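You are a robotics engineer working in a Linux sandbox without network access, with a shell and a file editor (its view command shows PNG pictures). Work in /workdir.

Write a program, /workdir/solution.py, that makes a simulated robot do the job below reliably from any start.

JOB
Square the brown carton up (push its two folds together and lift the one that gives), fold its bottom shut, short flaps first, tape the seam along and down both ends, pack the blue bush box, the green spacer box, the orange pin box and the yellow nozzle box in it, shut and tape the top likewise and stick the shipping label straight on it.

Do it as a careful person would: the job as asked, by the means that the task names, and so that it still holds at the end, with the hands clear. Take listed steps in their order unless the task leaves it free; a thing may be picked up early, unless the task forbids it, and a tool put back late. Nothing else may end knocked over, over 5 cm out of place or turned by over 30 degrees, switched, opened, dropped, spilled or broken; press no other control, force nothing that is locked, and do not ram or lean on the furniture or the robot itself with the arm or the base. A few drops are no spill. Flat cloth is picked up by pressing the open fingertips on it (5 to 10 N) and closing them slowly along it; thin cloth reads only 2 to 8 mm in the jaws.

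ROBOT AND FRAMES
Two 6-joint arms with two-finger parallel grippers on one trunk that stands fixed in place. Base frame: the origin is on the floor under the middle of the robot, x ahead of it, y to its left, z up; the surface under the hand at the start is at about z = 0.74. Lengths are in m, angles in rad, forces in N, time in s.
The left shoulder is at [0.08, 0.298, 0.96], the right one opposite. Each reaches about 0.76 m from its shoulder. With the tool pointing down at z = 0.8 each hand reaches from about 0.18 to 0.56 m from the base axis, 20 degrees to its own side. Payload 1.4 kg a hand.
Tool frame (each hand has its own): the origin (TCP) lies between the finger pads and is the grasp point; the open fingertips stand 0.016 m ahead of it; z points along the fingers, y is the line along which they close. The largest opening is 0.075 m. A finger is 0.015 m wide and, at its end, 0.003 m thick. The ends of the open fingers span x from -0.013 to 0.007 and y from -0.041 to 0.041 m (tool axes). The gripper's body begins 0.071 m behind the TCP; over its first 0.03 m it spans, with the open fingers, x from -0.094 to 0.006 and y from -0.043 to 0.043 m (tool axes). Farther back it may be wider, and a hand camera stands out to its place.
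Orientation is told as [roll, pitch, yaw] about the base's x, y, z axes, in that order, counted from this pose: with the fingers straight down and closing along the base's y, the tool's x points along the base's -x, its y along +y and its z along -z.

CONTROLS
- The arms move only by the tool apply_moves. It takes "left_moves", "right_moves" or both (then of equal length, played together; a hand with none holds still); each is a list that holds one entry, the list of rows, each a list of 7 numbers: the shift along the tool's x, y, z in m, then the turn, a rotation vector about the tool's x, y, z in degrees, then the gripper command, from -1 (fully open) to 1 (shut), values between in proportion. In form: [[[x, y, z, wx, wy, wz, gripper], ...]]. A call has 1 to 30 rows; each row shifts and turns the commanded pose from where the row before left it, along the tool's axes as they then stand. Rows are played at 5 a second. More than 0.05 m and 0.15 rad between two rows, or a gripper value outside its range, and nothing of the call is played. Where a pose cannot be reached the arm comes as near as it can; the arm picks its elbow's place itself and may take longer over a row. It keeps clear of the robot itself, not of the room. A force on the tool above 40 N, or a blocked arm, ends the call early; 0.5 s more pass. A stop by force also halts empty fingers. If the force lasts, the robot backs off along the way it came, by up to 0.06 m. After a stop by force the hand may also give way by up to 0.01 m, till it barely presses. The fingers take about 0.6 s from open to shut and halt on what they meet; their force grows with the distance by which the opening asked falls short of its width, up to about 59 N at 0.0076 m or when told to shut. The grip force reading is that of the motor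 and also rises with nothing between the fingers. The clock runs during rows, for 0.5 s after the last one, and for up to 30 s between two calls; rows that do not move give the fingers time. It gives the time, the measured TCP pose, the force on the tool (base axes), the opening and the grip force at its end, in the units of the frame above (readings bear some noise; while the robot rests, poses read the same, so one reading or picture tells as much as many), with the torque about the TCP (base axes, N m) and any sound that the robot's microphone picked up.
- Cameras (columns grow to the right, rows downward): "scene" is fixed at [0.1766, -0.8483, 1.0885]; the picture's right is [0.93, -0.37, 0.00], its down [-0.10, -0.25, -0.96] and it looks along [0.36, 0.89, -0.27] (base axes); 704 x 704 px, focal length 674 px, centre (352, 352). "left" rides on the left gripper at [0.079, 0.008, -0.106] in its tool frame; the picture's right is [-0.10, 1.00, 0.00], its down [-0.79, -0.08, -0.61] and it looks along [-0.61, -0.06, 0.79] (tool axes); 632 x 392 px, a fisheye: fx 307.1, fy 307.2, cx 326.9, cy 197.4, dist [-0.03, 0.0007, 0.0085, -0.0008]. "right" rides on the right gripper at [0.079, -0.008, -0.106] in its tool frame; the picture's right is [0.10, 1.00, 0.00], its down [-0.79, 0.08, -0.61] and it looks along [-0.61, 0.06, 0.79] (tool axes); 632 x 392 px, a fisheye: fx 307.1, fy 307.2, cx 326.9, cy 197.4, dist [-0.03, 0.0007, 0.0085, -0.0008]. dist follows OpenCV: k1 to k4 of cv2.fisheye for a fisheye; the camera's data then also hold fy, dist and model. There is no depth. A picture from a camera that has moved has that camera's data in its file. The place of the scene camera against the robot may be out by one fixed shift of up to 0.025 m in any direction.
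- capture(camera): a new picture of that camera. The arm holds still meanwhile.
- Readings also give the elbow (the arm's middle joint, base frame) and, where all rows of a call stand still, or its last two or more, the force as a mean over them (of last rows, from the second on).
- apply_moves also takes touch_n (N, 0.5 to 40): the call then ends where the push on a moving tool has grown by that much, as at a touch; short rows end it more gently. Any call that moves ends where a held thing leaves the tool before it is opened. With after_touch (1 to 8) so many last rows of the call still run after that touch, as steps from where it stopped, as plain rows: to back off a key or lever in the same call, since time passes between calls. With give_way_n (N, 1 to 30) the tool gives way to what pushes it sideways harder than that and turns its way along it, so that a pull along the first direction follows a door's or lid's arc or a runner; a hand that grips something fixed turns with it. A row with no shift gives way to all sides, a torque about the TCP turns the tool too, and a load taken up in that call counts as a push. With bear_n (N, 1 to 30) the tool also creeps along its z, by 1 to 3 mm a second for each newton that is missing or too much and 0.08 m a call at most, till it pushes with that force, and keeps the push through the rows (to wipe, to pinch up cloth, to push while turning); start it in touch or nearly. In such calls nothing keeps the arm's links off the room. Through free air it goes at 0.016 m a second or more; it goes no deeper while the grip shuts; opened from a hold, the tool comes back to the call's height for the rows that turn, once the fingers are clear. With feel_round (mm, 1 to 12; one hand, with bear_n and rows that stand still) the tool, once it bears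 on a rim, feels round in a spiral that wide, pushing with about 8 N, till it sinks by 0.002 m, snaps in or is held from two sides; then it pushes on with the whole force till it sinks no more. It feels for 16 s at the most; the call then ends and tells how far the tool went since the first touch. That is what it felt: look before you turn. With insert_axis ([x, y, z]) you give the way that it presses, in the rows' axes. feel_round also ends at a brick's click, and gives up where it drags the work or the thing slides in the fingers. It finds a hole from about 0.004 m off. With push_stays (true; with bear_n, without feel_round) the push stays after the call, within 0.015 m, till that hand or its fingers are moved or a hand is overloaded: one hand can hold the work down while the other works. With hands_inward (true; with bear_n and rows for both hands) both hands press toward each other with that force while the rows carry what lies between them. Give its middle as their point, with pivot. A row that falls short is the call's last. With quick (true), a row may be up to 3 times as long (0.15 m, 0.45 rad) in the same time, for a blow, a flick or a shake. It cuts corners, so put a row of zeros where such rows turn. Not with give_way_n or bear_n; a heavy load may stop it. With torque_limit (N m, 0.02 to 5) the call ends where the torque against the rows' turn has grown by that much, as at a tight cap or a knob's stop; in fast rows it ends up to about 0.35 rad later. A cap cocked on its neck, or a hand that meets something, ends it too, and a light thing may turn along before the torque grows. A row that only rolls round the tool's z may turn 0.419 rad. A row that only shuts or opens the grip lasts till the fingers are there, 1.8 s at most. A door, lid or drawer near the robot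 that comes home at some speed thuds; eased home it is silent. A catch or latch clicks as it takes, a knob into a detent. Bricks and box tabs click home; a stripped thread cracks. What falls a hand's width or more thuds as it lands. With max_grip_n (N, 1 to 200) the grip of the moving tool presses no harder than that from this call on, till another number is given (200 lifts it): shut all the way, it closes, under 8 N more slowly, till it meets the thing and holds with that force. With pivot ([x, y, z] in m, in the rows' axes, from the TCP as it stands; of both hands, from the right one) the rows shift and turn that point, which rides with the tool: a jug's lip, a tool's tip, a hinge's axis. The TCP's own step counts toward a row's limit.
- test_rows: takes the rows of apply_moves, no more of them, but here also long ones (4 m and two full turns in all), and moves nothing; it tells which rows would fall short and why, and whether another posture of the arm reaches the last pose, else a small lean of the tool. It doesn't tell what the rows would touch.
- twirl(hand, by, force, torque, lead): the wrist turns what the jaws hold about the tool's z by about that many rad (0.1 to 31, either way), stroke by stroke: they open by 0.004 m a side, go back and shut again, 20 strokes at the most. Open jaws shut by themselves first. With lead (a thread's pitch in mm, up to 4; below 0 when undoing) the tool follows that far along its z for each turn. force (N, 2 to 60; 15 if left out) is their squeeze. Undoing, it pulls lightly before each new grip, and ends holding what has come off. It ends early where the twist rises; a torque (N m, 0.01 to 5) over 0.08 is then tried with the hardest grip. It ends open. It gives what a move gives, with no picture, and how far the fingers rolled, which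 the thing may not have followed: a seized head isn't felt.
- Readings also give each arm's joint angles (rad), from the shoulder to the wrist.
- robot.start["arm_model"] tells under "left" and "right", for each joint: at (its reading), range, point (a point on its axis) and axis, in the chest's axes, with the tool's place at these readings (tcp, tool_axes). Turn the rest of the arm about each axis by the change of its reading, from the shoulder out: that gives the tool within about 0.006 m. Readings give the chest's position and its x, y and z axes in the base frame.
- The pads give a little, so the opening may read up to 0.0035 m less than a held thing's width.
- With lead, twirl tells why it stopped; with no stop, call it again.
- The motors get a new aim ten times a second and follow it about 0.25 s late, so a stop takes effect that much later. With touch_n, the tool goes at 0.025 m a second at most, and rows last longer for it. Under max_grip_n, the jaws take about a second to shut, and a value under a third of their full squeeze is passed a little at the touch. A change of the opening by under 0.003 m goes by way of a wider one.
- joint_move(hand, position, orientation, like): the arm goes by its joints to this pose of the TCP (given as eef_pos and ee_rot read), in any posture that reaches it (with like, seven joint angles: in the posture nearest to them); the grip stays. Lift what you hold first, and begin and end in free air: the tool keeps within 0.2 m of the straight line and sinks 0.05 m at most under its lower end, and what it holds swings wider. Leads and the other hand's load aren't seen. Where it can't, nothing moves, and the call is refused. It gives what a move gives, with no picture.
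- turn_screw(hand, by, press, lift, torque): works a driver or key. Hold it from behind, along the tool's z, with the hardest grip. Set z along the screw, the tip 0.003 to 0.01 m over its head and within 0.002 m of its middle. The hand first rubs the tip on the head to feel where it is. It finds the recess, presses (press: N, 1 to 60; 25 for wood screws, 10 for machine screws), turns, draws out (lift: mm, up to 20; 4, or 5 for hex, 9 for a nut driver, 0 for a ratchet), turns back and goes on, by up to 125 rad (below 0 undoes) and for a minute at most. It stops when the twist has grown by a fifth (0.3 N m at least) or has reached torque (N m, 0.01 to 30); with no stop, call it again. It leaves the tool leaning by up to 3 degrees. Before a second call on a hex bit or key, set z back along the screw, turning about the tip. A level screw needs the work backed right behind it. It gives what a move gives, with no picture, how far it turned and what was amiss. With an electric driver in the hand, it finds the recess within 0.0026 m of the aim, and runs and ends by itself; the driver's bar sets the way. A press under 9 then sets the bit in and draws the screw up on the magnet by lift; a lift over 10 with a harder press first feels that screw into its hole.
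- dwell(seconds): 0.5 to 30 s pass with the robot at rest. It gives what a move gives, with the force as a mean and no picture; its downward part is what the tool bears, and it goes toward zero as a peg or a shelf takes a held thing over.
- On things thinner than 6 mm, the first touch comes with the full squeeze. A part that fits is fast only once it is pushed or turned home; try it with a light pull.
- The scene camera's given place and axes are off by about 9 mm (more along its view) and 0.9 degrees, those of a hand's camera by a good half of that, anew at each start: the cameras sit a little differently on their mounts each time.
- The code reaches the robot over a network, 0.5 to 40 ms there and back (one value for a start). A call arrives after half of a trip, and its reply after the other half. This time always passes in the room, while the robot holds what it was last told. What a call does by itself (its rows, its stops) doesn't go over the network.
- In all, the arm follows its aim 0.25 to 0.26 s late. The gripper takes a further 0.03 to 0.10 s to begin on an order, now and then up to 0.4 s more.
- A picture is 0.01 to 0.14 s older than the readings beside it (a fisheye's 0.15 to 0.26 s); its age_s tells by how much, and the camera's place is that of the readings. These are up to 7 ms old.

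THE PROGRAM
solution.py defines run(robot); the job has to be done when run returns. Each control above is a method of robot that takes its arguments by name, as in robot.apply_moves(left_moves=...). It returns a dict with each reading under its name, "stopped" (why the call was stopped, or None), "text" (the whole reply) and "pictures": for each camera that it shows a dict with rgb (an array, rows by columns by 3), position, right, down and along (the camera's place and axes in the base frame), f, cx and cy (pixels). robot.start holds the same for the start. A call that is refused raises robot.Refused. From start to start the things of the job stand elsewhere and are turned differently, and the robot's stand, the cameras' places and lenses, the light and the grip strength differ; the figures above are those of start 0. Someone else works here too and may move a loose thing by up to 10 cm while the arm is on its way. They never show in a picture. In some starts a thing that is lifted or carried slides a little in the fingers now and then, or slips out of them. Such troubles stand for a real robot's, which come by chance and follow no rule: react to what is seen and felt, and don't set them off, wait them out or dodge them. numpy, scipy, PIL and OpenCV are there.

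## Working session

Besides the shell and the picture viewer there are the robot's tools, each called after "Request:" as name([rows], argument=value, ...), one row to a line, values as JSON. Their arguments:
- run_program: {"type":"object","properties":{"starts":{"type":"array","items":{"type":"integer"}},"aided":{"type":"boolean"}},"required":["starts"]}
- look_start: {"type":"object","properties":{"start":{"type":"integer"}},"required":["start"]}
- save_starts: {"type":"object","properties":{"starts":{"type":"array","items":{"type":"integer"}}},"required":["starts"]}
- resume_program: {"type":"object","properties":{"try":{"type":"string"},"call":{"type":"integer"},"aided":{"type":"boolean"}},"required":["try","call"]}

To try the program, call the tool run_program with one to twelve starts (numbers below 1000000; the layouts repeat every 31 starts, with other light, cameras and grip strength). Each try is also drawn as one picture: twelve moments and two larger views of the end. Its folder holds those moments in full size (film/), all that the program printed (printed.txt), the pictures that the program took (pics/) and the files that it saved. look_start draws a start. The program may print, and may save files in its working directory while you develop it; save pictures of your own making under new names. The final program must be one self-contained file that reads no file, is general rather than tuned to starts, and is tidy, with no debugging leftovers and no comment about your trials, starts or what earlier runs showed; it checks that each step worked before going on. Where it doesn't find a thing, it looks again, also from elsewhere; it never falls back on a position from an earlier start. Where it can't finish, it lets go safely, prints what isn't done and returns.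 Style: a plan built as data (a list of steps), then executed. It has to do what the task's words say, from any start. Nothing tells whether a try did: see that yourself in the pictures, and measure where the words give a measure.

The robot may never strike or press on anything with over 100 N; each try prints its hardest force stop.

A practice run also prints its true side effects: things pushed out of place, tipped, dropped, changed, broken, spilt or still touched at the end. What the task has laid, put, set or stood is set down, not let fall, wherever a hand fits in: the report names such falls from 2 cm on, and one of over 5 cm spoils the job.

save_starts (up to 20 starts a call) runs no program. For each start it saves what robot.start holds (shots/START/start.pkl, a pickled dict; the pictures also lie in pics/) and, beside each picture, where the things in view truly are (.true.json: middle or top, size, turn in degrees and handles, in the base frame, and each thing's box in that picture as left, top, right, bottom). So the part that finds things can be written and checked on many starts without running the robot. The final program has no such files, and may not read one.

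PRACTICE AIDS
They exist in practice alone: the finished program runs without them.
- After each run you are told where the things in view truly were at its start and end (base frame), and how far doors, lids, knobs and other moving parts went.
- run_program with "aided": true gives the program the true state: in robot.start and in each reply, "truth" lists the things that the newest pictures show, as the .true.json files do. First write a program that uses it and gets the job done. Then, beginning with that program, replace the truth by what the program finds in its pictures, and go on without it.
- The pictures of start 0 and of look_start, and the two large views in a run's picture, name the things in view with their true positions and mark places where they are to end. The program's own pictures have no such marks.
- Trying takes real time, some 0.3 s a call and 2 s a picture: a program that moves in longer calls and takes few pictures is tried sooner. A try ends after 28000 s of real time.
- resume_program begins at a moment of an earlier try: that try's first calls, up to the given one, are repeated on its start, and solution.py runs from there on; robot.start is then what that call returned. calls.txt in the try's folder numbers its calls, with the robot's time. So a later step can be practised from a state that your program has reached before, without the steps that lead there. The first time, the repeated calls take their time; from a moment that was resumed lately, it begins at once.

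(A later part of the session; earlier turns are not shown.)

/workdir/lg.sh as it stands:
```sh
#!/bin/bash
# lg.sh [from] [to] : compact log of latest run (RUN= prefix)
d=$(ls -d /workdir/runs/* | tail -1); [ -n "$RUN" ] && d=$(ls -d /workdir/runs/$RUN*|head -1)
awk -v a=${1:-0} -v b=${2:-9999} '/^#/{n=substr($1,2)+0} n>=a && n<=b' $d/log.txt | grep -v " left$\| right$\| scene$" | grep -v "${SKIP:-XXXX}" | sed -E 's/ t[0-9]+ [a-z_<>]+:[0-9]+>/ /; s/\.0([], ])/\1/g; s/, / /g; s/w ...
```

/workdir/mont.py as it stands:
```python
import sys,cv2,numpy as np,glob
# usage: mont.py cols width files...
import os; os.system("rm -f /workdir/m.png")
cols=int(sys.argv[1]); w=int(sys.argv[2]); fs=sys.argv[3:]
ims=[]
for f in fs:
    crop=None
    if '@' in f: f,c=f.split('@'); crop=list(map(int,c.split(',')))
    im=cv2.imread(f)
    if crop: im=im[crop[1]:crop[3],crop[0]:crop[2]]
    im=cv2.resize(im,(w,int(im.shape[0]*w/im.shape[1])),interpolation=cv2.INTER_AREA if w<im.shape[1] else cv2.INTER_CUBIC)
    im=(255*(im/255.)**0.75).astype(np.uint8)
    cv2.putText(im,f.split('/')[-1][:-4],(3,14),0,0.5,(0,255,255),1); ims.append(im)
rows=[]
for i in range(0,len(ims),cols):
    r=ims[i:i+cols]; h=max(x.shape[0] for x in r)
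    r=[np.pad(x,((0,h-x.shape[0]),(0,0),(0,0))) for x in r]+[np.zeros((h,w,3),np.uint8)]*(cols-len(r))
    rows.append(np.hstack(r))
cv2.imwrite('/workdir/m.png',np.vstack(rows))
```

Request:
run_program(starts=[0,1,3,18,55,13,2,4], aided=true)

```text
start 0: the program ran to its end; ended at 626 s after 356 calls; force stops 2, the hardest at 40 N; side effects: pk carton back bottom is still touched; pk carton front bottom is still touched; picture: runs/100_start0/film.png
truly, at the start (base frame, m): brown carton middle [0.45, -0.045, 0.742], turned -90.0 degrees; blue bush box middle [0.367, 0.144, 0.759], turned -154.0 degrees; brown carton inside top [0.405, -0.045, 0.828], turned -90.0 degrees; green spacer box middle [0.307, 0.296, 0.757], turned -155.0 degrees; orange pin box middle [0.516, 0.154, 0.755], turned 67.0 degrees; yellow nozzle box middle [0.435, 0.281, 0.758], turned -174.0 degrees; shipping label middle [0.62, 0.205, 0.815], turned -90.0 degrees; brown carton front bottom flap middle [0.356, -0.045, 0.742], turned to 0.0 degrees (shut 90.0, open 0.0); brown carton left bottom flap middle [0.36, -0.01, 0.749], turned to 0.0 degrees (shut 90.0, open 0.0); brown carton back bottom flap middle [0.356, -0.215, 0.752], turned to 0.0 degrees (shut 90.0, open 0.0); brown carton left wall middle [0.45, -0.01, 0.749], turned to 2.0 degrees (shut 90.0, open 0.0); brown carton right bottom flap middle [0.36, -0.25, 0.745], turned to -0.0 degrees (shut 90.0, open 0.0); brown carton back wall middle [0.45, -0.215, 0.752], turned to 178.0 degrees (shut 90.0, open 0.0); notes bin middle [0.52, 0.415, 0.802], turned -90.0 degrees; brown carton right wall middle [0.45, -0.25, 0.745], turned to 2.0 degrees (shut 90.0, open 0.0); brown carton left top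 flap middle [0.54, -0.01, 0.749], turned to 0.0 degrees (shut 90.0, open 0.0)
truly, at the end (base frame, m): brown carton middle [0.383, -0.204, 0.876], turned -28.0 degrees; blue bush box middle [0.317, 0.474, 0.759], turned -91.0 degrees; brown carton inside top [0.423, -0.127, 0.921], turned -28.0 degrees; green spacer box middle [0.307, 0.296, 0.757], turned -155.0 degrees; orange pin box middle [0.302, 0.392, 0.755], turned 59.0 degrees; shipping label middle [0.62, 0.205, 0.815], turned -90.0 degrees; brown carton left bottom flap middle [0.356, -0.093, 0.921], turned to 93.3 degrees (shut 90.0, open 0.0); brown carton left wall middle [0.319, -0.071, 0.876], turned to 87.8 degrees (shut 90.0, open 0.0); brown carton front bottom flap middle [0.403, -0.166, 0.927], turned to 90.3 degrees (shut 90.0, open 0.0); brown carton back bottom flap middle [0.45, -0.092, 0.927], turned to 90.3 degrees (shut 90.0, open 0.0); red tape gun middle [0.735, -0.194, 0.769], turned 88.0 degrees; brown carton back wall middle [0.47, -0.053, 0.876], turned to 92.2 degrees (shut 90.0, open 0.0); brown carton left top flap middle [0.319, -0.071, 0.786], turned to 0.1 degrees (shut 90.0, open 0.0); brown carton right bottom flap middle [0.496, -0.164, 0.923], turned to 90.0 degrees (shut 90.0, open 0.0); brown carton right top flap middle [0.533, -0.186, 0.787], turned to 1.2 degrees (shut 90.0, open 0.0); brown carton front top flap middle [0.383, -0.202, 0.783], turned to 2.0 degrees (shut 90.0, open 0.0)
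truly, parts that move: brown carton front bottom flap turns from 90 (shut) to 0 (open) degrees: 0 at the start, -1.5 to 90.3 on the way, 90.3 at the end; brown carton left bottom flap turns from 90 (shut) to 0 (open) degrees: 0 at the start, 0 to 156.2 on the way, 93.3 at the end; brown carton back bottom flap turns from 90 (shut) to 0 (open) degrees: 0 at the start, -0.3 to 90.3 on the way, 90.3 at the end; brown carton left wall turns from 90 (shut) to 0 (open) degrees: 2 at the start, 2 to 135 on the way, 87.8 at the end; brown carton right bottom flap turns from 90 (shut) to 0 (open) degrees: -0 at the start, -0 to 100.9 on the way, 90 at the end; brown carton back wall turns from 90 (shut) to 0 (open) degrees: 178 at the start, 45 to 178 on the way, 92.2 at the end; brown carton right wall turns from 90 (shut) to 0 (open) degrees: 2 at the start, 2 to 135 on the way, 87.8 at the end; brown carton left top flap turns from 90 (shut) to 0 (open) degrees: 0 at the start, 0 to 0.1 on the way, 0.1 at the end
0#21 1#42 2#71 3#92 4#103 5#199 drop 0.25 #219 [405 -469 806] y149 t3
  #223 found [575 -308 769] y-151 up1.0 true [405 -469 806] y149 t3
  NOTE #227 t364 recover_gun:156>drag_gun:143 stopped in row 11 (right hand): the held thing left the tool
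  #232 found [569 -340 769] y-157 up1.0 true [565 -345 769] y-159 t0
  NOTE #236 t384 recover_gun:156>drag_gun:143 stopped in row 15 (right hand): the held thing left the tool
  #241 found [530 -409 769] y-166 up1.0 true [526 -414 769] y-168 t0
  NOTE #274 t465 lay_strip:267>travel:16 heard: thud
drop 0.80 #276 [511 -240 1226] y-24 t90
  #280 found [699 -249 769] y122 up1.0 true [511 -240 1226] y-24 t90
  #289 found [667 -264 769] y138 up1.0 true [706 -256 769] y119 t0
  #298 found [646 -286 769] y145 up1.0 true [669 -271 769] y137 t0
  NOTE #302 t534 recover_gun:156>drag_gun:143 stopped in row 11 (right hand): the held thing left the tool
  #307 found [641 -313 769] y146 up1.0 true [640 -319 769] y145 t0
  #316 found [639 -316 769] y148 up1.0 true [638 -322 769] y147 t0
  #325 found [643 -307 769] y145 up1.0 true [642 -312 769] y144 t0
FAILED 6 #356 the tape gun cannot be brought to its place

start 1: the program ran to its end; ended at 66 s after 37 calls; force stops 0; side effects: green spacer box was let fall 3 cm into its place; picture: runs/100_start1/film.png
truly, at the start (base frame, m): brown carton middle [0.4, -0.095, 0.742], turned -90.0 degrees; blue bush box middle [0.31, 0.274, 0.759], turned 6.0 degrees; brown carton inside top [0.355, -0.095, 0.828], turned -90.0 degrees; green spacer box middle [0.295, 0.195, 0.757], turned -87.0 degrees; orange pin box middle [0.35, 0.132, 0.755], turned 84.0 degrees; yellow nozzle box middle [0.468, 0.174, 0.758], turned -122.0 degrees; shipping label middle [0.57, 0.155, 0.815], turned -90.0 degrees; brown carton left bottom flap middle [0.31, -0.06, 0.749], turned to 0.0 degrees (shut 90.0, open 0.0); brown carton front bottom flap middle [0.306, -0.095, 0.742], turned to 0.0 degrees (shut 90.0, open 0.0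); brown carton left wall middle [0.4, -0.06, 0.749], turned to 2.0 degrees (shut 90.0, open 0.0); brown carton back bottom flap middle [0.306, -0.265, 0.752], turned to 0.0 degrees (shut 90.0, open 0.0); brown carton back wall middle [0.4, -0.265, 0.752], turned to 178.0 degrees (shut 90.0, open 0.0); brown carton left top flap middle [0.49, -0.06, 0.749], turned to 0.0 degrees (shut 90.0, open 0.0); brown carton front top flap middle [0.494, -0.095, 0.742], turned to 0.0 degrees (shut 90.0, open 0.0); brown carton right bottom flap middle [0.31, -0.3, 0.745], turned to -0.0 degrees (shut 90.0, open 0.0); notes bin middle [0.47, 0.365, 0.802], turned -90.0 degrees
truly, at the end (base frame, m): brown carton middle [0.4, -0.095, 0.742], turned -90.0 degrees; blue bush box middle [0.31, 0.286, 0.759], turned 3.0 degrees; brown carton inside top [0.355, -0.095, 0.828], turned -90.0 degrees; green spacer box middle [0.328, 0.186, 0.762], turned -116.0 degrees; orange pin box middle [0.35, 0.132, 0.755], turned 84.0 degrees; yellow nozzle box middle [0.468, 0.174, 0.758], turned -122.0 degrees; shipping label middle [0.57, 0.155, 0.815], turned -90.0 degrees; brown carton back bottom flap middle [0.306, -0.265, 0.752], turned to 0.0 degrees (shut 90.0, open 0.0); brown carton right bottom flap middle [0.31, -0.3, 0.745], turned to -0.0 degrees (shut 90.0, open 0.0); brown carton back wall middle [0.4, -0.265, 0.752], turned to 178.0 degrees (shut 90.0, open 0.0); brown carton right wall middle [0.4, -0.3, 0.745], turned to 2.0 degrees (shut 90.0, open 0.0); notes bin middle [0.47, 0.365, 0.802], turned -90.0 degrees; red tape gun middle [0.424, -0.506, 0.769], turned 10.0 degrees; brown carton back top flap middle [0.494, -0.265, 0.752], turned to 0.0 degrees (shut 90.0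, open 0.0); brown carton front bottom flap middle [0.306, -0.095, 0.742], turned to 0.0 degrees (shut 90.0, open 0.0); brown carton left bottom flap middle [0.31, -0.06, 0.749], turned to 0.0 degrees (shut 90.0, open 0.0)
truly, parts that move: brown carton left bottom flap turns from 90 (shut) to 0 (open) degrees: 0 at the start, 0 to 0 on the way, 0 at the end; brown carton front bottom flap turns from 90 (shut) to 0 (open) degrees: 0 at the start, 0 to 0 on the way, 0 at the end; brown carton left wall turns from 90 (shut) to 0 (open) degrees: 2 at the start, 2 to 2 on the way, 2 at the end; brown carton back bottom flap turns from 90 (shut) to 0 (open) degrees: 0 at the start, 0 to 0 on the way, 0 at the end; brown carton back wall turns from 90 (shut) to 0 (open) degrees: 178 at the start, 178 to 178 on the way, 178 at the end; brown carton left top flap turns from 90 (shut) to 0 (open) degrees: 0 at the start, 0 to 0 on the way, 0 at the end; brown carton front top flap turns from 90 (shut) to 0 (open) degrees: 0 at the start, 0 to 0 on the way, 0 at the end; brown carton right bottom flap turns from 90 (shut) to 0 (open) degrees: -0 at the start, -0 to -0 on the way, -0 at the end
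0#21   NOTE #26 t46 shift_a_box:94>take_box:58 stopped in row 1 (left hand): the held thing left the tool
FAILED 1 #37 the green box is not to be seen

start 3: the program ran to its end; ended at 318 s after 208 calls; force stops 0; side effects: pk carton back bottom is still touched; pk carton front bottom is still touched; picture: runs/100_start3/film.png
truly, at the start (base frame, m): brown carton middle [0.5, -0.045, 0.742], turned -90.0 degrees; blue bush box middle [0.539, 0.154, 0.759], turned 175.0 degrees; brown carton inside top [0.455, -0.045, 0.828], turned -90.0 degrees; green spacer box middle [0.392, 0.314, 0.757], turned -42.0 degrees; orange pin box middle [0.714, 0.098, 0.755], turned 75.0 degrees; yellow nozzle box middle [0.558, 0.26, 0.758], turned -22.0 degrees; shipping label middle [0.67, 0.205, 0.815], turned -90.0 degrees; brown carton front bottom flap middle [0.406, -0.045, 0.742], turned to 0.0 degrees (shut 90.0, open 0.0); brown carton left bottom flap middle [0.41, -0.01, 0.749], turned to 0.0 degrees (shut 90.0, open 0.0); brown carton back bottom flap middle [0.406, -0.215, 0.752], turned to 0.0 degrees (shut 90.0, open 0.0); brown carton right bottom flap middle [0.41, -0.25, 0.745], turned to -0.0 degrees (shut 90.0, open 0.0); brown carton left wall middle [0.5, -0.01, 0.749], turned to 2.0 degrees (shut 90.0, open 0.0); brown carton back wall middle [0.5, -0.215, 0.752], turned to 178.0 degrees (shut 90.0, open 0.0); brown carton right wall middle [0.5, -0.25, 0.745], turned to 2.0 degrees (shut 90.0, open 0.0); brown carton left top flap middle [0.59, -0.01, 0.749], turned to 0.0 degrees (shut 90.0, open 0.0); brown carton front top flap middle [0.594, -0.045, 0.742], turned to 0.0 degrees (shut 90.0, open 0.0)
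truly, at the end (base frame, m): brown carton middle [0.399, -0.194, 0.876], turned -30.0 degrees; blue bush box middle [0.539, 0.154, 0.759], turned 175.0 degrees; brown carton inside top [0.442, -0.119, 0.921], turned -30.0 degrees; orange pin box middle [0.714, 0.098, 0.755], turned 75.0 degrees; shipping label middle [0.67, 0.205, 0.815], turned -90.0 degrees; brown carton left bottom flap middle [0.376, -0.082, 0.919], turned to 95.7 degrees (shut 90.0, open 0.0); brown carton left wall middle [0.339, -0.059, 0.876], turned to 87.7 degrees (shut 90.0, open 0.0); brown carton front bottom flap middle [0.42, -0.156, 0.927], turned to 90.3 degrees (shut 90.0, open 0.0); brown carton back bottom flap middle [0.469, -0.084, 0.927], turned to 89.7 degrees (shut 90.0, open 0.0); brown carton back wall middle [0.491, -0.047, 0.876], turned to 92.3 degrees (shut 90.0, open 0.0); brown carton left top flap middle [0.339, -0.059, 0.786], turned to -0.0 degrees (shut 90.0, open 0.0); brown carton right bottom flap middle [0.514, -0.158, 0.923], turned to 90.0 degrees (shut 90.0, open 0.0); brown carton front top flap middle [0.399, -0.193, 0.783], turned to 0.9 degrees (shut 90.0, open 0.0); brown carton back top flap middle [0.49, -0.048, 0.783], turned to 2.8 degrees (shut 90.0, open 0.0); brown carton right wall middle [0.55, -0.181, 0.876], turned to 87.7 degrees (shut 90.0, open 0.0); brown carton right top flap middle [0.55, -0.181, 0.787], turned to 0.0 degrees (shut 90.0, open 0.0)
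truly, parts that move: brown carton front bottom flap turns from 90 (shut) to 0 (open) degrees: 0 at the start, -2.3 to 90.3 on the way, 90.3 at the end; brown carton left bottom flap turns from 90 (shut) to 0 (open) degrees: 0 at the start, 0 to 160.2 on the way, 95.7 at the end; brown carton back bottom flap turns from 90 (shut) to 0 (open) degrees: 0 at the start, -1.8 to 90.3 on the way, 89.7 at the end; brown carton right bottom flap turns from 90 (shut) to 0 (open) degrees: -0 at the start, -0 to 103.9 on the way, 90 at the end; brown carton left wall turns from 90 (shut) to 0 (open) degrees: 2 at the start, 2 to 135 on the way, 87.7 at the end; brown carton back wall turns from 90 (shut) to 0 (open) degrees: 178 at the start, 45 to 178 on the way, 92.3 at the end; brown carton right wall turns from 90 (shut) to 0 (open) degrees: 2 at the start, 2 to 135 on the way, 87.7 at the end; brown carton left top flap turns from 90 (shut) to 0 (open) degrees: 0 at the start, 0 to 0 on the way, -0 at the end
0#21 1#22 2#51 3#71 4#82 5#178   NOTE #196 t294 lay_strip:267>travel:16 heard: thud
drop 0.50 #198 [398 -470 805] y149 t3
FAILED 6 #208 the tape gun is not to be seen

start 18: the program ran to its end; ended at 382 s after 239 calls; force stops 0; side effects: pk carton back bottom is still touched; pk carton front bottom is still touched; picture: runs/100_start18/film.png
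truly, at the start (base frame, m): blue bush box middle [0.386, -0.048, 0.759], turned 119.0 degrees; brown carton inside top [0.535, -0.179, 0.828], turned -121.0 degrees; green spacer box middle [0.385, 0.119, 0.757], turned 171.0 degrees; orange pin box middle [0.482, 0.009, 0.755], turned -160.0 degrees; yellow nozzle box middle [0.582, 0.023, 0.758], turned 91.0 degrees; shipping label middle [0.682, 0.108, 0.815], turned -94.0 degrees; brown carton back bottom flap middle [0.406, -0.3, 0.752], turned to 0.0 degrees (shut 90.0, open 0.0); brown carton right bottom flap middle [0.391, -0.332, 0.745], turned to -0.0 degrees (shut 90.0, open 0.0); brown carton front bottom flap middle [0.493, -0.154, 0.742], turned to 0.0 degrees (shut 90.0, open 0.0); brown carton back wall middle [0.486, -0.348, 0.752], turned to 178.0 degrees (shut 90.0, open 0.0); brown carton right wall middle [0.468, -0.378, 0.745], turned to 2.0 degrees (shut 90.0, open 0.0); brown carton left bottom flap middle [0.514, -0.126, 0.749], turned to 0.0 degrees (shut 90.0, open 0.0); brown carton left wall middle [0.591, -0.172, 0.749], turned to 2.0 degrees (shut 90.0, open 0.0); brown carton back top flap middle [0.567, -0.396, 0.752], turned to 0.0 degrees (shut 90.0, open 0.0); brown carton right top flap middle [0.546, -0.424, 0.745], turned to -0.0 degrees (shut 90.0, open 0.0); brown carton front top flap middle [0.654, -0.25, 0.742], turned to 0.0 degrees (shut 90.0, open 0.0)
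truly, at the end (base frame, m): brown carton middle [0.405, -0.186, 0.876], turned -25.0 degrees; blue bush box middle [0.371, 0.332, 0.759], turned 90.0 degrees; green spacer box middle [0.385, 0.119, 0.757], turned 171.0 degrees; orange pin box middle [0.372, 0.259, 0.755], turned -91.0 degrees; yellow nozzle box middle [0.471, 0.124, 0.758], turned 89.0 degrees; shipping label middle [0.682, 0.108, 0.815], turned -94.0 degrees; brown carton left bottom flap middle [0.372, -0.077, 0.919], turned to 95.2 degrees (shut 90.0, open 0.0); brown carton left wall middle [0.334, -0.057, 0.876], turned to 87.7 degrees (shut 90.0, open 0.0); brown carton front bottom flap middle [0.423, -0.146, 0.927], turned to 90.3 degrees (shut 90.0, open 0.0); brown carton back bottom flap middle [0.466, -0.07, 0.927], turned to 90.3 degrees (shut 90.0, open 0.0); brown carton back wall middle [0.484, -0.031, 0.876], turned to 92.3 degrees (shut 90.0, open 0.0); brown carton left top flap middle [0.334, -0.057, 0.786], turned to -0.0 degrees (shut 90.0, open 0.0); brown carton right bottom flap middle [0.517, -0.14, 0.923], turned to 90.0 degrees (shut 90.0, open 0.0); brown carton front top flap middle [0.406, -0.184, 0.783], turned to 2.3 degrees (shut 90.0, open 0.0); brown carton back top flap middle [0.483, -0.032, 0.783], turned to 2.0 degrees (shut 90.0, open 0.0); brown carton right wall middle [0.555, -0.159, 0.876], turned to 87.7 degrees (shut 90.0, open 0.0)
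truly, parts that move: brown carton back bottom flap turns from 90 (shut) to 0 (open) degrees: 0 at the start, -0.4 to 90.3 on the way, 90.3 at the end; brown carton right bottom flap turns from 90 (shut) to 0 (open) degrees: -0 at the start, -0 to 102.7 on the way, 90 at the end; brown carton front bottom flap turns from 90 (shut) to 0 (open) degrees: 0 at the start, -2.1 to 90.3 on the way, 90.3 at the end; brown carton back wall turns from 90 (shut) to 0 (open) degrees: 178 at the start, 45 to 178 on the way, 92.3 at the end; brown carton right wall turns from 90 (shut) to 0 (open) degrees: 2 at the start, 2 to 135 on the way, 87.7 at the end; brown carton left bottom flap turns from 90 (shut) to 0 (open) degrees: 0 at the start, 0 to 159 on the way, 95.2 at the end; brown carton left wall turns from 90 (shut) to 0 (open) degrees: 2 at the start, 2 to 135 on the way, 87.7 at the end; brown carton back top flap turns from 90 (shut) to 0 (open) degrees: 0 at the start, -0.4 to 2.2 on the way, 2 at the end
0#21 1#52 2#81 3#101 4#112 5#208   NOTE #227 t358 lay_strip:267>travel:16 heard: thud
drop 0.50 #229 [412 -469 805] y150 t1
FAILED 6 #239 the tape gun is not to be seen

start 55: the program ran to its end; ended at 409 s after 252 calls; force stops 0; side effects: pk carton back bottom is still touched; pk carton front bottom is still touched; picture: runs/100_start55/film.png
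truly, at the start (base frame, m): brown carton middle [0.501, -0.229, 0.742], turned -68.0 degrees; blue bush box middle [0.439, 0.017, 0.759], turned 77.0 degrees; brown carton inside top [0.46, -0.245, 0.828], turned -68.0 degrees; green spacer box middle [0.442, 0.179, 0.757], turned 103.0 degrees; orange pin box middle [0.72, -0.058, 0.755], turned -64.0 degrees; yellow nozzle box middle [0.561, -0.009, 0.758], turned -81.0 degrees; shipping label middle [0.744, 0.086, 0.815], turned -119.0 degrees; brown carton left bottom flap middle [0.405, -0.229, 0.749], turned to 0.0 degrees (shut 90.0, open 0.0); brown carton front bottom flap middle [0.414, -0.263, 0.742], turned to 0.0 degrees (shut 90.0, open 0.0); brown carton left wall middle [0.488, -0.196, 0.749], turned to 2.0 degrees (shut 90.0, open 0.0); brown carton back bottom flap middle [0.477, -0.421, 0.752], turned to 0.0 degrees (shut 90.0, open 0.0); brown carton left top flap middle [0.572, -0.163, 0.749], turned to 0.0 degrees (shut 90.0, open 0.0); brown carton front top flap middle [0.588, -0.194, 0.742], turned to 0.0 degrees (shut 90.0, open 0.0); brown carton back wall middle [0.564, -0.386, 0.752], turned to 178.0 degrees (shut 90.0, open 0.0); brown carton right bottom flap middle [0.494, -0.452, 0.745], turned to -0.0 degrees (shut 90.0, open 0.0); brown carton right wall middle [0.577, -0.419, 0.745], turned to 2.0 degrees (shut 90.0, open 0.0)
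truly, at the end (base frame, m): brown carton middle [0.409, -0.155, 0.876], turned -36.0 degrees; brown carton inside top [0.46, -0.085, 0.921], turned -36.0 degrees; orange pin box middle [0.481, 0.116, 0.755], turned -90.0 degrees; shipping label middle [0.744, 0.086, 0.815], turned -119.0 degrees; brown carton left bottom flap middle [0.397, -0.04, 0.917], turned to 97.9 degrees (shut 90.0, open 0.0); brown carton left wall middle [0.362, -0.015, 0.876], turned to 89.0 degrees (shut 90.0, open 0.0); brown carton front bottom flap middle [0.435, -0.12, 0.927], turned to 90.3 degrees (shut 90.0, open 0.0); brown carton back bottom flap middle [0.488, -0.051, 0.927], turned to 90.3 degrees (shut 90.0, open 0.0); brown carton back wall middle [0.513, -0.016, 0.876], turned to 91.0 degrees (shut 90.0, open 0.0); brown carton left top flap middle [0.362, -0.014, 0.786], turned to 0.0 degrees (shut 90.0, open 0.0); brown carton right bottom flap middle [0.525, -0.131, 0.923], turned to 90.0 degrees (shut 90.0, open 0.0); brown carton front top flap middle [0.412, -0.152, 0.783], turned to 5.5 degrees (shut 90.0, open 0.0); brown carton back top flap middle [0.512, -0.017, 0.783], turned to 1.9 degrees (shut 90.0, open 0.0); brown carton right wall middle [0.56, -0.157, 0.876], turned to 89.0 degrees (shut 90.0, open 0.0); brown carton right top flap middle [0.56, -0.156, 0.786], turned to 1.2 degrees (shut 90.0, open 0.0); red tape gun middle [0.725, -0.383, 0.767], turned 134.0 degrees
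truly, parts that move: brown carton left bottom flap turns from 90 (shut) to 0 (open) degrees: 0 at the start, 0 to 163.7 on the way, 97.9 at the end; brown carton front bottom flap turns from 90 (shut) to 0 (open) degrees: 0 at the start, -2.8 to 90.3 on the way, 90.3 at the end; brown carton left wall turns from 90 (shut) to 0 (open) degrees: 2 at the start, 2 to 135 on the way, 89 at the end; brown carton back bottom flap turns from 90 (shut) to 0 (open) degrees: 0 at the start, -3 to 90.3 on the way, 90.3 at the end; brown carton left top flap turns from 90 (shut) to 0 (open) degrees: 0 at the start, 0 to 0 on the way, 0 at the end; brown carton front top flap turns from 90 (shut) to 0 (open) degrees: 0 at the start, -1.4 to 9.1 on the way, 5.5 at the end; brown carton back wall turns from 90 (shut) to 0 (open) degrees: 178 at the start, 45 to 178 on the way, 91 at the end; brown carton right bottom flap turns from 90 (shut) to 0 (open) degrees: -0 at the start, -0 to 97 on the way, 90 at the end
0#27 1#68 2#97 3#115 4#126 5#222   NOTE #240 t386 lay_strip:267>travel:16 heard: thud
drop 0.50 #242 [459 -467 788] y150 t10
FAILED 6 #252 the tape gun is not to be seen

start 13: the program ran to its end; ended at 494 s after 289 calls; force stops 0; side effects: pk carton back bottom is still touched; pk carton front bottom is still touched; picture: runs/100_start13/film.png
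truly, at the start (base frame, m): brown carton middle [0.36, -0.191, 0.742], turned -68.0 degrees; blue bush box middle [0.354, 0.023, 0.759], turned 170.0 degrees; brown carton inside top [0.319, -0.208, 0.828], turned -68.0 degrees; green spacer box middle [0.275, 0.168, 0.757], turned -145.0 degrees; orange pin box middle [0.631, -0.095, 0.755], turned 76.0 degrees; yellow nozzle box middle [0.376, 0.14, 0.758], turned 77.0 degrees; shipping label middle [0.504, 0.081, 0.815], turned -73.0 degrees; brown carton front bottom flap middle [0.273, -0.227, 0.742], turned to 0.0 degrees (shut 90.0, open 0.0); brown carton left bottom flap middle [0.264, -0.193, 0.749], turned to 0.0 degrees (shut 90.0, open 0.0); brown carton left wall middle [0.347, -0.159, 0.749], turned to 2.0 degrees (shut 90.0, open 0.0); brown carton back bottom flap middle [0.338, -0.384, 0.752], turned to 0.0 degrees (shut 90.0, open 0.0); brown carton back wall middle [0.425, -0.348, 0.752], turned to 178.0 degrees (shut 90.0, open 0.0); brown carton right bottom flap middle [0.355, -0.415, 0.745], turned to -0.0 degrees (shut 90.0, open 0.0); brown carton right wall middle [0.438, -0.381, 0.745], turned to 2.0 degrees (shut 90.0, open 0.0); brown carton front top flap middle [0.447, -0.156, 0.742], turned to 0.0 degrees (shut 90.0, open 0.0); brown carton left top flap middle [0.43, -0.125, 0.749], turned to 0.0 degrees (shut 90.0, open 0.0)
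truly, at the end (base frame, m): brown carton middle [0.381, -0.192, 0.876], turned -25.0 degrees; blue bush box middle [0.262, 0.335, 0.759], turned -149.0 degrees; brown carton inside top [0.418, -0.113, 0.921], turned -25.0 degrees; green spacer box middle [0.275, 0.168, 0.757], turned -145.0 degrees; orange pin box middle [0.388, 0.077, 0.755], turned 89.0 degrees; yellow nozzle box middle [0.376, 0.14, 0.758], turned 77.0 degrees; shipping label middle [0.504, 0.081, 0.815], turned -73.0 degrees; brown carton left bottom flap middle [0.348, -0.081, 0.919], turned to 95.8 degrees (shut 90.0, open 0.0); brown carton left wall middle [0.309, -0.062, 0.876], turned to 88.8 degrees (shut 90.0, open 0.0); brown carton front bottom flap middle [0.4, -0.152, 0.927], turned to 90.3 degrees (shut 90.0, open 0.0); brown carton back bottom flap middle [0.44, -0.075, 0.927], turned to 90.3 degrees (shut 90.0, open 0.0); brown carton back wall middle [0.458, -0.036, 0.876], turned to 91.2 degrees (shut 90.0, open 0.0); brown carton left top flap middle [0.309, -0.062, 0.786], turned to 0.1 degrees (shut 90.0, open 0.0); brown carton right bottom flap middle [0.491, -0.146, 0.923], turned to 90.0 degrees (shut 90.0, open 0.0); brown carton front top flap middle [0.382, -0.19, 0.783], turned to 2.8 degrees (shut 90.0, open 0.0); brown carton back top flap middle [0.457, -0.037, 0.783], turned to 1.7 degrees (shut 90.0, open 0.0)
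truly, parts that move: brown carton front bottom flap turns from 90 (shut) to 0 (open) degrees: 0 at the start, -1.5 to 90.3 on the way, 90.3 at the end; brown carton left bottom flap turns from 90 (shut) to 0 (open) degrees: 0 at the start, 0 to 160.2 on the way, 95.8 at the end; brown carton left wall turns from 90 (shut) to 0 (open) degrees: 2 at the start, 2 to 135 on the way, 88.8 at the end; brown carton back bottom flap turns from 90 (shut) to 0 (open) degrees: 0 at the start, -0.1 to 90.3 on the way, 90.3 at the end; brown carton back wall turns from 90 (shut) to 0 (open) degrees: 178 at the start, 45 to 178 on the way, 91.2 at the end; brown carton right bottom flap turns from 90 (shut) to 0 (open) degrees: -0 at the start, -0 to 101 on the way, 90 at the end; brown carton right wall turns from 90 (shut) to 0 (open) degrees: 2 at the start, 2 to 135 on the way, 88.8 at the end; brown carton front top flap turns from 90 (shut) to 0 (open) degrees: 0 at the start, -1.6 to 7.4 on the way, 2.8 at the end
0#21 1#43 2#72 3#90 4#111 5#207 drop 0.25 #227 [405 -465 807] y149 t2
  #231 found [569 -315 769] y-147 up1.0 true [405 -465 807] y149 t2
  NOTE #235 t372 recover_gun:156>drag_gun:143 stopped in row 16 (right hand): the held thing left the tool
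  #240 found [527 -386 769] y-143 up1.0 true [521 -384 769] y-145 t0
  NOTE #262 t432 lay_strip:267>travel:16 heard: thud
drop 0.80 #264 [493 -229 1247] y-18 t91
  #268 found [624 -280 790] y143 up0.0 true [493 -229 1247] y-18 t91
  #273 found [652 -248 790] y125 up0.0 true [649 -248 789] y126 t90
  #278 found [688 -225 790] y108 up0.0 true [686 -225 789] y108 t90
FAILED 6 #289 the tape gun is not to be seen

start 2: the program ran to its end; ended at 549 s after 313 calls; force stops 0; side effects: pk carton back bottom is still touched; pk carton front bottom is still touched; picture: runs/100_start2/film.png
truly, at the start (base frame, m): brown carton middle [0.45, -0.045, 0.742], turned -90.0 degrees; blue bush box middle [0.345, 0.155, 0.759], turned -93.0 degrees; brown carton inside top [0.405, -0.045, 0.828], turned -90.0 degrees; green spacer box middle [0.303, 0.332, 0.757], turned 97.0 degrees; orange pin box middle [0.439, 0.13, 0.755], turned 138.0 degrees; yellow nozzle box middle [0.51, 0.269, 0.758], turned 64.0 degrees; shipping label middle [0.62, 0.205, 0.815], turned -90.0 degrees; brown carton front bottom flap middle [0.356, -0.045, 0.742], turned to 0.0 degrees (shut 90.0, open 0.0); brown carton left bottom flap middle [0.36, -0.01, 0.749], turned to 0.0 degrees (shut 90.0, open 0.0); brown carton back bottom flap middle [0.356, -0.215, 0.752], turned to 0.0 degrees (shut 90.0, open 0.0); brown carton left wall middle [0.45, -0.01, 0.749], turned to 2.0 degrees (shut 90.0, open 0.0); brown carton right bottom flap middle [0.36, -0.25, 0.745], turned to -0.0 degrees (shut 90.0, open 0.0); brown carton back wall middle [0.45, -0.215, 0.752], turned to 178.0 degrees (shut 90.0, open 0.0); brown carton right wall middle [0.45, -0.25, 0.745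], turned to 2.0 degrees (shut 90.0, open 0.0); brown carton left top flap middle [0.54, -0.01, 0.749], turned to 0.0 degrees (shut 90.0, open 0.0); brown carton front top flap middle [0.544, -0.045, 0.742], turned to 0.0 degrees (shut 90.0, open 0.0)
truly, at the end (base frame, m): brown carton middle [0.386, -0.19, 0.876], turned -21.0 degrees; blue bush box middle [0.32, 0.48, 0.759], turned -90.0 degrees; brown carton inside top [0.417, -0.109, 0.921], turned -21.0 degrees; green spacer box middle [0.303, 0.332, 0.757], turned 97.0 degrees; yellow nozzle box middle [0.51, 0.269, 0.758], turned 64.0 degrees; shipping label middle [0.62, 0.205, 0.815], turned -90.0 degrees; brown carton left bottom flap middle [0.346, -0.083, 0.919], turned to 94.9 degrees (shut 90.0, open 0.0); brown carton left wall middle [0.307, -0.066, 0.876], turned to 87.7 degrees (shut 90.0, open 0.0); brown carton front bottom flap middle [0.402, -0.149, 0.927], turned to 90.3 degrees (shut 90.0, open 0.0); brown carton back bottom flap middle [0.439, -0.07, 0.927], turned to 90.3 degrees (shut 90.0, open 0.0); brown carton back wall middle [0.454, -0.03, 0.876], turned to 92.3 degrees (shut 90.0, open 0.0); brown carton left top flap middle [0.307, -0.066, 0.786], turned to 0.1 degrees (shut 90.0, open 0.0); brown carton right bottom flap middle [0.494, -0.136, 0.923], turned to 90.0 degrees (shut 90.0, open 0.0); brown carton front top flap middle [0.387, -0.189, 0.783], turned to 0.8 degrees (shut 90.0, open 0.0); brown carton back top flap middle [0.454, -0.031, 0.783], turned to 1.7 degrees (shut 90.0, open 0.0); brown carton right wall middle [0.534, -0.153, 0.876], turned to 87.7 degrees (shut 90.0, open 0.0)
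truly, parts that move: brown carton front bottom flap turns from 90 (shut) to 0 (open) degrees: 0 at the start, -1.7 to 90.3 on the way, 90.3 at the end; brown carton left bottom flap turns from 90 (shut) to 0 (open) degrees: 0 at the start, 0 to 158.8 on the way, 94.9 at the end; brown carton back bottom flap turns from 90 (shut) to 0 (open) degrees: 0 at the start, 0 to 90.3 on the way, 90.3 at the end; brown carton left wall turns from 90 (shut) to 0 (open) degrees: 2 at the start, 2 to 135 on the way, 87.7 at the end; brown carton right bottom flap turns from 90 (shut) to 0 (open) degrees: -0 at the start, -0 to 100.9 on the way, 90 at the end; brown carton back wall turns from 90 (shut) to 0 (open) degrees: 178 at the start, 45 to 178 on the way, 92.3 at the end; brown carton right wall turns from 90 (shut) to 0 (open) degrees: 2 at the start, 2 to 135 on the way, 87.7 at the end; brown carton left top flap turns from 90 (shut) to 0 (open) degrees: 0 at the start, 0 to 0.1 on the way, 0.1 at the end
0#21 1#42 2#71 3#92 4#103 5#199   NOTE #218 t344 lay_strip:267>travel:16 heard: thud, thud
drop 0.80 #220 [490 -224 1252] y-7 t93
  #224 found [733 -223 769] y102 up1.0 true [490 -224 1252] y-7 t93
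  #233 found [725 -226 769] y105 up1.0 true [737 -222 769] y103 t0
  #242 found [719 -224 769] y109 up1.0 true [728 -226 769] y105 t0
  #251 found [710 -227 769] y111 up1.0 true [722 -225 769] y110 t0
  NOTE #255 t437 recover_gun:156>drag_gun:143 stopped in row 8 (right hand): the held thing left the tool
  #260 found [715 -229 769] y111 up1.0 true [718 -229 769] y112 t0
  NOTE #264 t457 recover_gun:156>drag_gun:143 stopped in row 9 (right hand): the held thing left the tool
  #269 found [718 -243 769] y111 up1.0 true [721 -243 769] y111 t0
  NOTE #301 t524 lay_strip:267>travel:16 heard: thud
drop 0.50 #303 [411 -466 806] y150 t2
FAILED 6 #313 the tape gun is not to be seen

start 4: the program ran to its end; ended at 358 s after 229 calls; force stops 0; side effects: pk carton back bottom is still touched; pk carton front bottom is still touched; picture: runs/100_start4/film.png
truly, at the start (base frame, m): brown carton middle [0.457, -0.218, 0.742], turned -89.0 degrees; blue bush box middle [0.305, -0.02, 0.759], turned 168.0 degrees; brown carton inside top [0.413, -0.219, 0.828], turned -89.0 degrees; green spacer box middle [0.352, 0.167, 0.757], turned -174.0 degrees; orange pin box middle [0.481, 0.016, 0.755], turned 68.0 degrees; yellow nozzle box middle [0.494, 0.125, 0.758], turned 55.0 degrees; shipping label middle [0.612, 0.031, 0.815], turned -120.0 degrees; brown carton front bottom flap middle [0.363, -0.22, 0.742], turned to 0.0 degrees (shut 90.0, open 0.0); brown carton left bottom flap middle [0.367, -0.185, 0.749], turned to 0.0 degrees (shut 90.0, open 0.0); brown carton back bottom flap middle [0.367, -0.39, 0.752], turned to 0.0 degrees (shut 90.0, open 0.0); brown carton left wall middle [0.457, -0.183, 0.749], turned to 2.0 degrees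 (shut 90.0, open 0.0); brown carton back wall middle [0.46, -0.388, 0.752], turned to 178.0 degrees (shut 90.0, open 0.0); brown carton right bottom flap middle [0.371, -0.425, 0.745], turned to -0.0 degrees (shut 90.0, open 0.0); brown carton right wall middle [0.461, -0.424, 0.745], turned to 2.0 degrees (shut 90.0, open 0.0); brown carton front top flap middle [0.551, -0.217, 0.742], turned to 0.0 degrees (shut 90.0, open 0.0); brown carton left top flap middle [0.547, -0.182, 0.749], turned to 0.0 degrees (shut 90.0, open 0.0)
truly, at the end (base frame, m): brown carton middle [0.385, -0.198, 0.876], turned -29.0 degrees; blue bush box middle [0.311, 0.335, 0.759], turned -150.0 degrees; brown carton inside top [0.427, -0.123, 0.921], turned -29.0 degrees; green spacer box middle [0.352, 0.167, 0.757], turned -174.0 degrees; orange pin box middle [0.36, 0.088, 0.755], turned 89.0 degrees; yellow nozzle box middle [0.494, 0.125, 0.758], turned 55.0 degrees; shipping label middle [0.612, 0.031, 0.815], turned -120.0 degrees; brown carton left bottom flap middle [0.359, -0.086, 0.919], turned to 95.7 degrees (shut 90.0, open 0.0); brown carton left wall middle [0.322, -0.065, 0.876], turned to 88.4 degrees (shut 90.0, open 0.0); brown carton front bottom flap middle [0.406, -0.161, 0.927], turned to 90.3 degrees (shut 90.0, open 0.0); brown carton back bottom flap middle [0.452, -0.086, 0.927], turned to 90.0 degrees (shut 90.0, open 0.0); brown carton back wall middle [0.473, -0.049, 0.876], turned to 91.6 degrees (shut 90.0, open 0.0); brown carton left top flap middle [0.322, -0.064, 0.786], turned to 0.0 degrees (shut 90.0, open 0.0); brown carton right bottom flap middle [0.498, -0.161, 0.923], turned to 90.0 degrees (shut 90.0, open 0.0); brown carton front top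 flap middle [0.387, -0.195, 0.783], turned to 5.1 degrees (shut 90.0, open 0.0); brown carton back top flap middle [0.473, -0.049, 0.783], turned to 0.7 degrees (shut 90.0, open 0.0)
truly, parts that move: brown carton front bottom flap turns from 90 (shut) to 0 (open) degrees: 0 at the start, -1.9 to 90.3 on the way, 90.3 at the end; brown carton left bottom flap turns from 90 (shut) to 0 (open) degrees: 0 at the start, 0 to 159.8 on the way, 95.7 at the end; brown carton back bottom flap turns from 90 (shut) to 0 (open) degrees: 0 at the start, -0.1 to 90.3 on the way, 90 at the end; brown carton left wall turns from 90 (shut) to 0 (open) degrees: 2 at the start, 2 to 135 on the way, 88.4 at the end; brown carton back wall turns from 90 (shut) to 0 (open) degrees: 178 at the start, 45 to 178 on the way, 91.6 at the end; brown carton right bottom flap turns from 90 (shut) to 0 (open) degrees: -0 at the start, -0 to 101.4 on the way, 90 at the end; brown carton right wall turns from 90 (shut) to 0 (open) degrees: 2 at the start, 2 to 135 on the way, 88.4 at the end; brown carton front top flap turns from 90 (shut) to 0 (open) degrees: 0 at the start, -0.8 to 7.1 on the way, 5.1 at the end
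0#21 1#42 2#71 3#92 4#103 5#199   NOTE #217 t337 lay_strip:267>travel:16 heard: thud
drop 0.25 #219 [401 -468 804] y150 t3
FAILED 6 #229 the tape gun is not to be seen
```

```bash
cd /workdir && ls runs/100_start3/o*png | tail -8 | tr '\n' ' '; python3 mont.py 4 400 runs/100_start3/o198* runs/100_start18/o229* runs/100_start55/o242* runs/100_start4/o219* runs/100_start2/o303* runs/100_start2/o220* runs/100_start13/o264* runs/100_start13/o283*
```

```text
runs/100_start3/o191_right.png runs/100_start3/o198_scene.png runs/100_start3/o201_right.png runs/100_start3/o202_scene.png runs/100_start3/o204_right.png runs/100_start3/o205_scene.png runs/100_start3/o207_right.png runs/100_start3/o208_scene.png 
```

View /workdir/m.png

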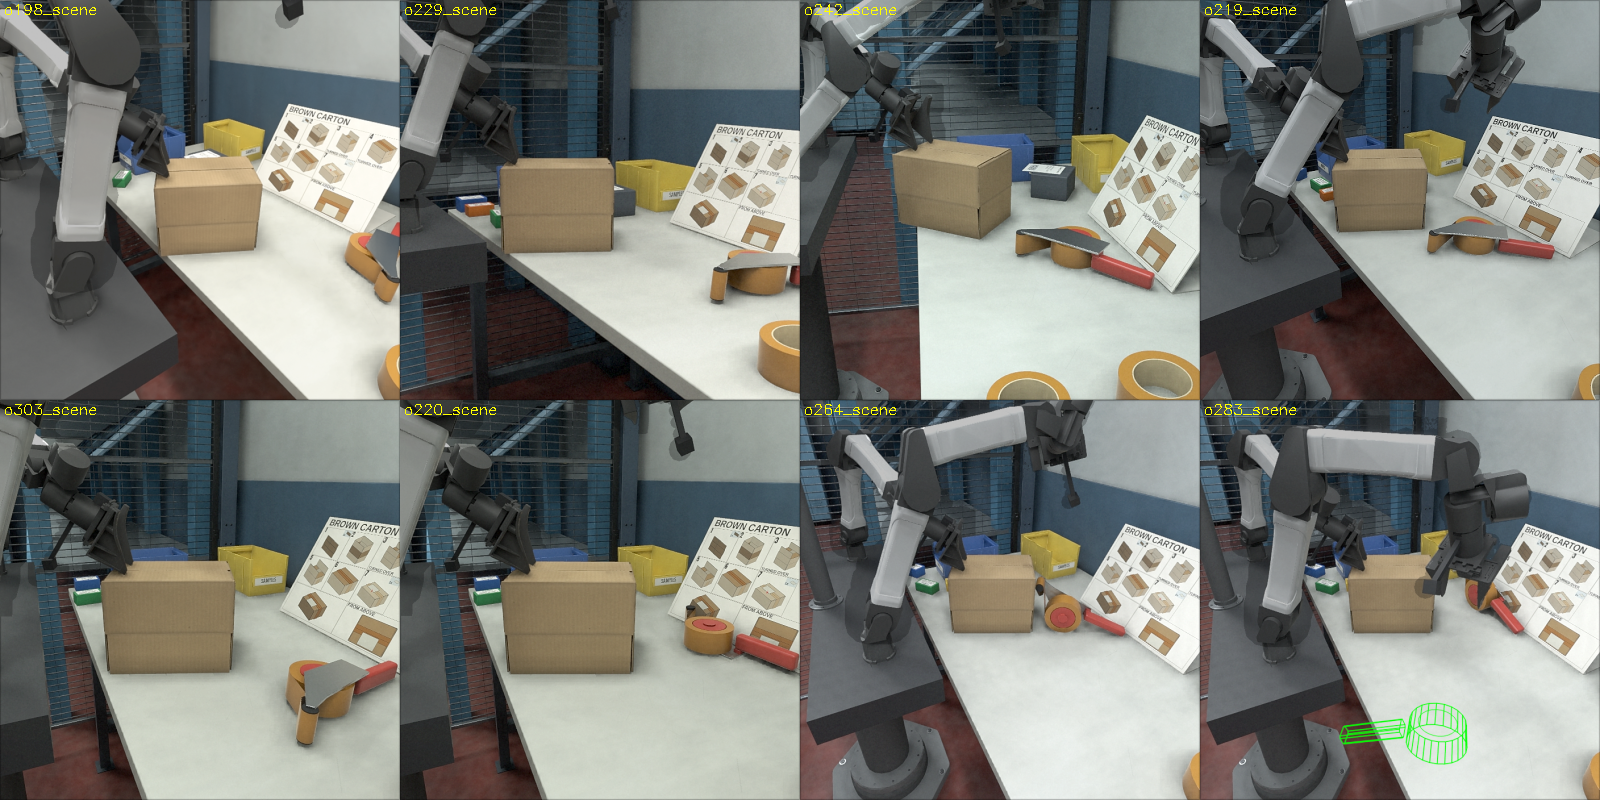

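```bash
cd /workdir && cat src/h_boxes.py; RUN=100_start1 W=200 ./lg.sh 22 37; python3 mont.py 3 520 runs/100_start1/o023* runs/100_start1/o03[0-7]*
```

```text
BOX_GRIP = 25


def box_balls(size):
    """Balls that fill a box, about the middle of its underside."""
    radius = min(size[1:]) / 2
    x, y = size[0] / 2 - 0.7 * radius, size[1] / 2 - 0.7 * radius
    return np.array([(a * x, b * y, radius, radius) for a in (-1, 0, 1) for b in (-1, 1)])


def holds_box(job, hand, name):
    return -0.007 < job.arms.width(hand) - job.bench.sizes[name][1] < 0.011


def spot_tumbled(job, name, views, near):
    """The shape of a box that may lie on any of its sides, or None."""
    bench, (a, b, c) = job.bench, BOXES[name]
    found = []
    for form in (((a, b, c), True), ((a, b, c), False), ((a, c, b), False), ((b, c, a), False)):
        bench.sizes[name], bench.label_up[name] = form
        shape = job.spot(name, views, near, 0.25)
        found.append((shape.agreement + 0.05 * form[1] if shape else 0, form, shape))
    agreement, (bench.sizes[name], bench.label_up[name]), shape = max(found, key=lambda entry: entry[0])
    return shape if agreement > 0.5 else None


def find_fallen(job, hand, name, taken, missed):
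    """Look for a box that has slipped out of the fingers between where it was taken and where it was missed."""
    for count, share in enumerate((0.5, 0, 1, 0.5, 0.5)):
        near = placed(*(taken + share * (missed - taken))[:2], 0)
        job.go_and_see(hand, near.p, 0.28 + 0.03 * count, elsewhere=count > 0)
        views = job.sight.look(hand)
        shape = spot_tumbled(job, name, views, near)
        if shape:
            job.go_and_see(hand, shape.place.p, 0.27, elsewhere=True)
            shape = spot_tumbled(job, name, views + job.sight.look(hand), shape.place)
        if shape:
            job.bench.boxes[name] = shape.place
            return
    raise Failed(f"the {name} box has slipped out and is not to be seen")


def take_box(job, hand, name, grasp):
    """Grip and lift the box; False where it has been moved meanwhile or does not stay in the fingers."""
    arms, bench = job.arms, job.bench
    pose, gap, hold = grasp
    planned = bench.boxes[name]
    job.travel(hand, backed_off(pose, 0.07), gap)
    seen = job.find(name, hand, planned)
    bench.boxes[name] = seen = placed(*seen.p[:2], planned.yaw + wrap(seen.yaw - planned.yaw, 180), seen.p[2])
    shift, angle = planned.apart(seen)
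    if shift > 0.012 or angle > 0.14 or arms.aim(hand).apart(pose)[0] > 0.08:
        return False
    pose = seen @ planned.inv() @ pose
    if not arms.go(hand, backed_off(pose, 0.04), pose, speed=0.1):
        arms.play([{hand + "_gap": 0.0}], max_grip_n=BOX_GRIP)
    if holds_box(job, hand, name):
        arms.go(hand, pose.moved(0.012 * EZ), backed_off(pose, 0.03).moved(0.012 * EZ), speed=0.1)
    if not holds_box(job, hand, name):
        arms.play([{hand + "_gap": gap, "rows": 3}, {hand: backed_off(pose, 0.07)}])
        return False
    job.loads[hand] = carried(hold.inv(), box_balls(bench.sizes[name]))
    del bench.boxes[name]
    return True


def set_box(job, hand, name, way):
    """Carry the held box through the given poses to its place and let go; False where it slips out."""
    arms, bench = job.arms, job.bench
    moves = (partial(job.travel, hand, way[0]),
             partial(arms.go, hand, *way[1:-1], way[-1].moved(0.016 * EZ), speed=0.1),
             partial(arms.go, hand, way[-1].moved(-0.004 * EZ), touch_n=10))
    for move in moves:
        if holds_box(job, hand, name):
            move()
    arrived = holds_box(job, hand, name)
    job.loads[hand] = None
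    arms.play([{hand + "_gap": bench.sizes[name][1] + 0.014, "rows": 3}] + [{hand: pose} for pose in way[-2::-1]] * arrived,
              speed=0.12, max_grip_n=200)
    return arrived


def shift_a_box(job, names):
    """Move one of the named boxes to a better place; False where there is no way to."""
    bench = job.bench
    routes = ((hand, name, bench.route_for(name, hand)) for hand, name in product(HANDS, names))
    hand, name, route = next((found for found in routes if found[2]), (None, None, None))
    if not route:
        return False
    grasp, place = route
    job.travel(HANDS[hand == "left"], resting(HANDS[hand == "left"]))
    if take_box(job, hand, name, grasp):
        if set_box(job, hand, name, [backed_off(place @ grasp[2], d) for d in (0.055, 0)]):
            bench.boxes[name] = place
        else:
            find_fallen(job, hand, name, grasp[0].p, job.arms.pose(hand).p)
    return True


def make_room(job):
    """Set aside the boxes that lie where the carton needs room, or where they could not be taken later."""
    bench = job.bench
    for _ in range(16):
        if not shift_a_box(job, [name for name, place in bench.boxes.items()
                                 if bench.in_the_way(name, place) or not bench.handy(name, place)]):
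            break
    if any(bench.in_the_way(name, place, -0.01) for name, place in bench.boxes.items()):
        raise Failed("there is no way to clear the boxes away from the carton")
#22 :78 |r [271 -331 1021] F[-3 0 -2] w75 c[400 -95 742] t0 in[355 -95 828] y-90 rw=2
#23 :78 |l [284 180 838] F[1 0 1] w60 c[400 -95 742] t0 in[355 -95 828] y-90 rw=2
   fit green [299 192] [3] a0.95 n109
#25 :57 |l [292 202 775] F[-1 1 11] w60.6 c[400 -95 742] t0 in[355 -95 828] y-90 rw=2
#26 :58 |l [292 197 772] F[2 0 0] w45 c[400 -95 742] t0 in[355 -95 828] y-90 rw=2stopped in row 1 (left hand): the held thing left the tool; the commanded pose is now the measured one
#27 :60 |l [293 182 808] F[1 0 -4] w33.9 c[400 -95 742] t0 in[355 -95 828] y-90 rw=2
#28 :62 |l [290 177 836] F[0 0 -2] w59.8 c[400 -95 742] t0 in[355 -95 828] y-90 rw=2
#29 :78 |r [271 -331 1021] F[0 -1 -1] w75 c[400 -95 742] t0 in[355 -95 828] y-90 rw=2
#30 :78 |l [281 187 837] F[1 -1 -1] w59.8 c[400 -95 742] t0 in[355 -95 828] y-90 rw=2
#32 :78 |l [202 158 916] F[0 2 -1] w59.8 c[400 -95 742] t0 in[355 -95 828] y-90 rw=2
#34 :78 |l [316 182 990] F[-3 1 -2] w59.8 c[400 -95 742] t0 in[355 -95 828] y-90 rw=2
#36 :78 |l [262 282 985] F[-1 -1 -1] w59.8 c[400 -95 742] t0 in[355 -95 828] y-90 rw=2[ WARN:0@0.012] global loadsave.cpp:275 findDecoder imread_('runs/100_start1/o023*'): can't open/read file: check file path/integrity
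Traceback (most recent call last):
  File "/workdir/mont.py", line 11, in <module>
    im=cv2.resize(im,(w,int(im.shape[0]*w/im.shape[1])),interpolation=cv2.INTER_AREA if w<im.shape[1] else cv2.INTER_CUBIC)
                            ^^^^^^^^
AttributeError: 'NoneType' object has no attribute 'shape'
```

View /workdir/m.png

```text
The path /workdir/m.png does not exist. Please provide a valid path.
```

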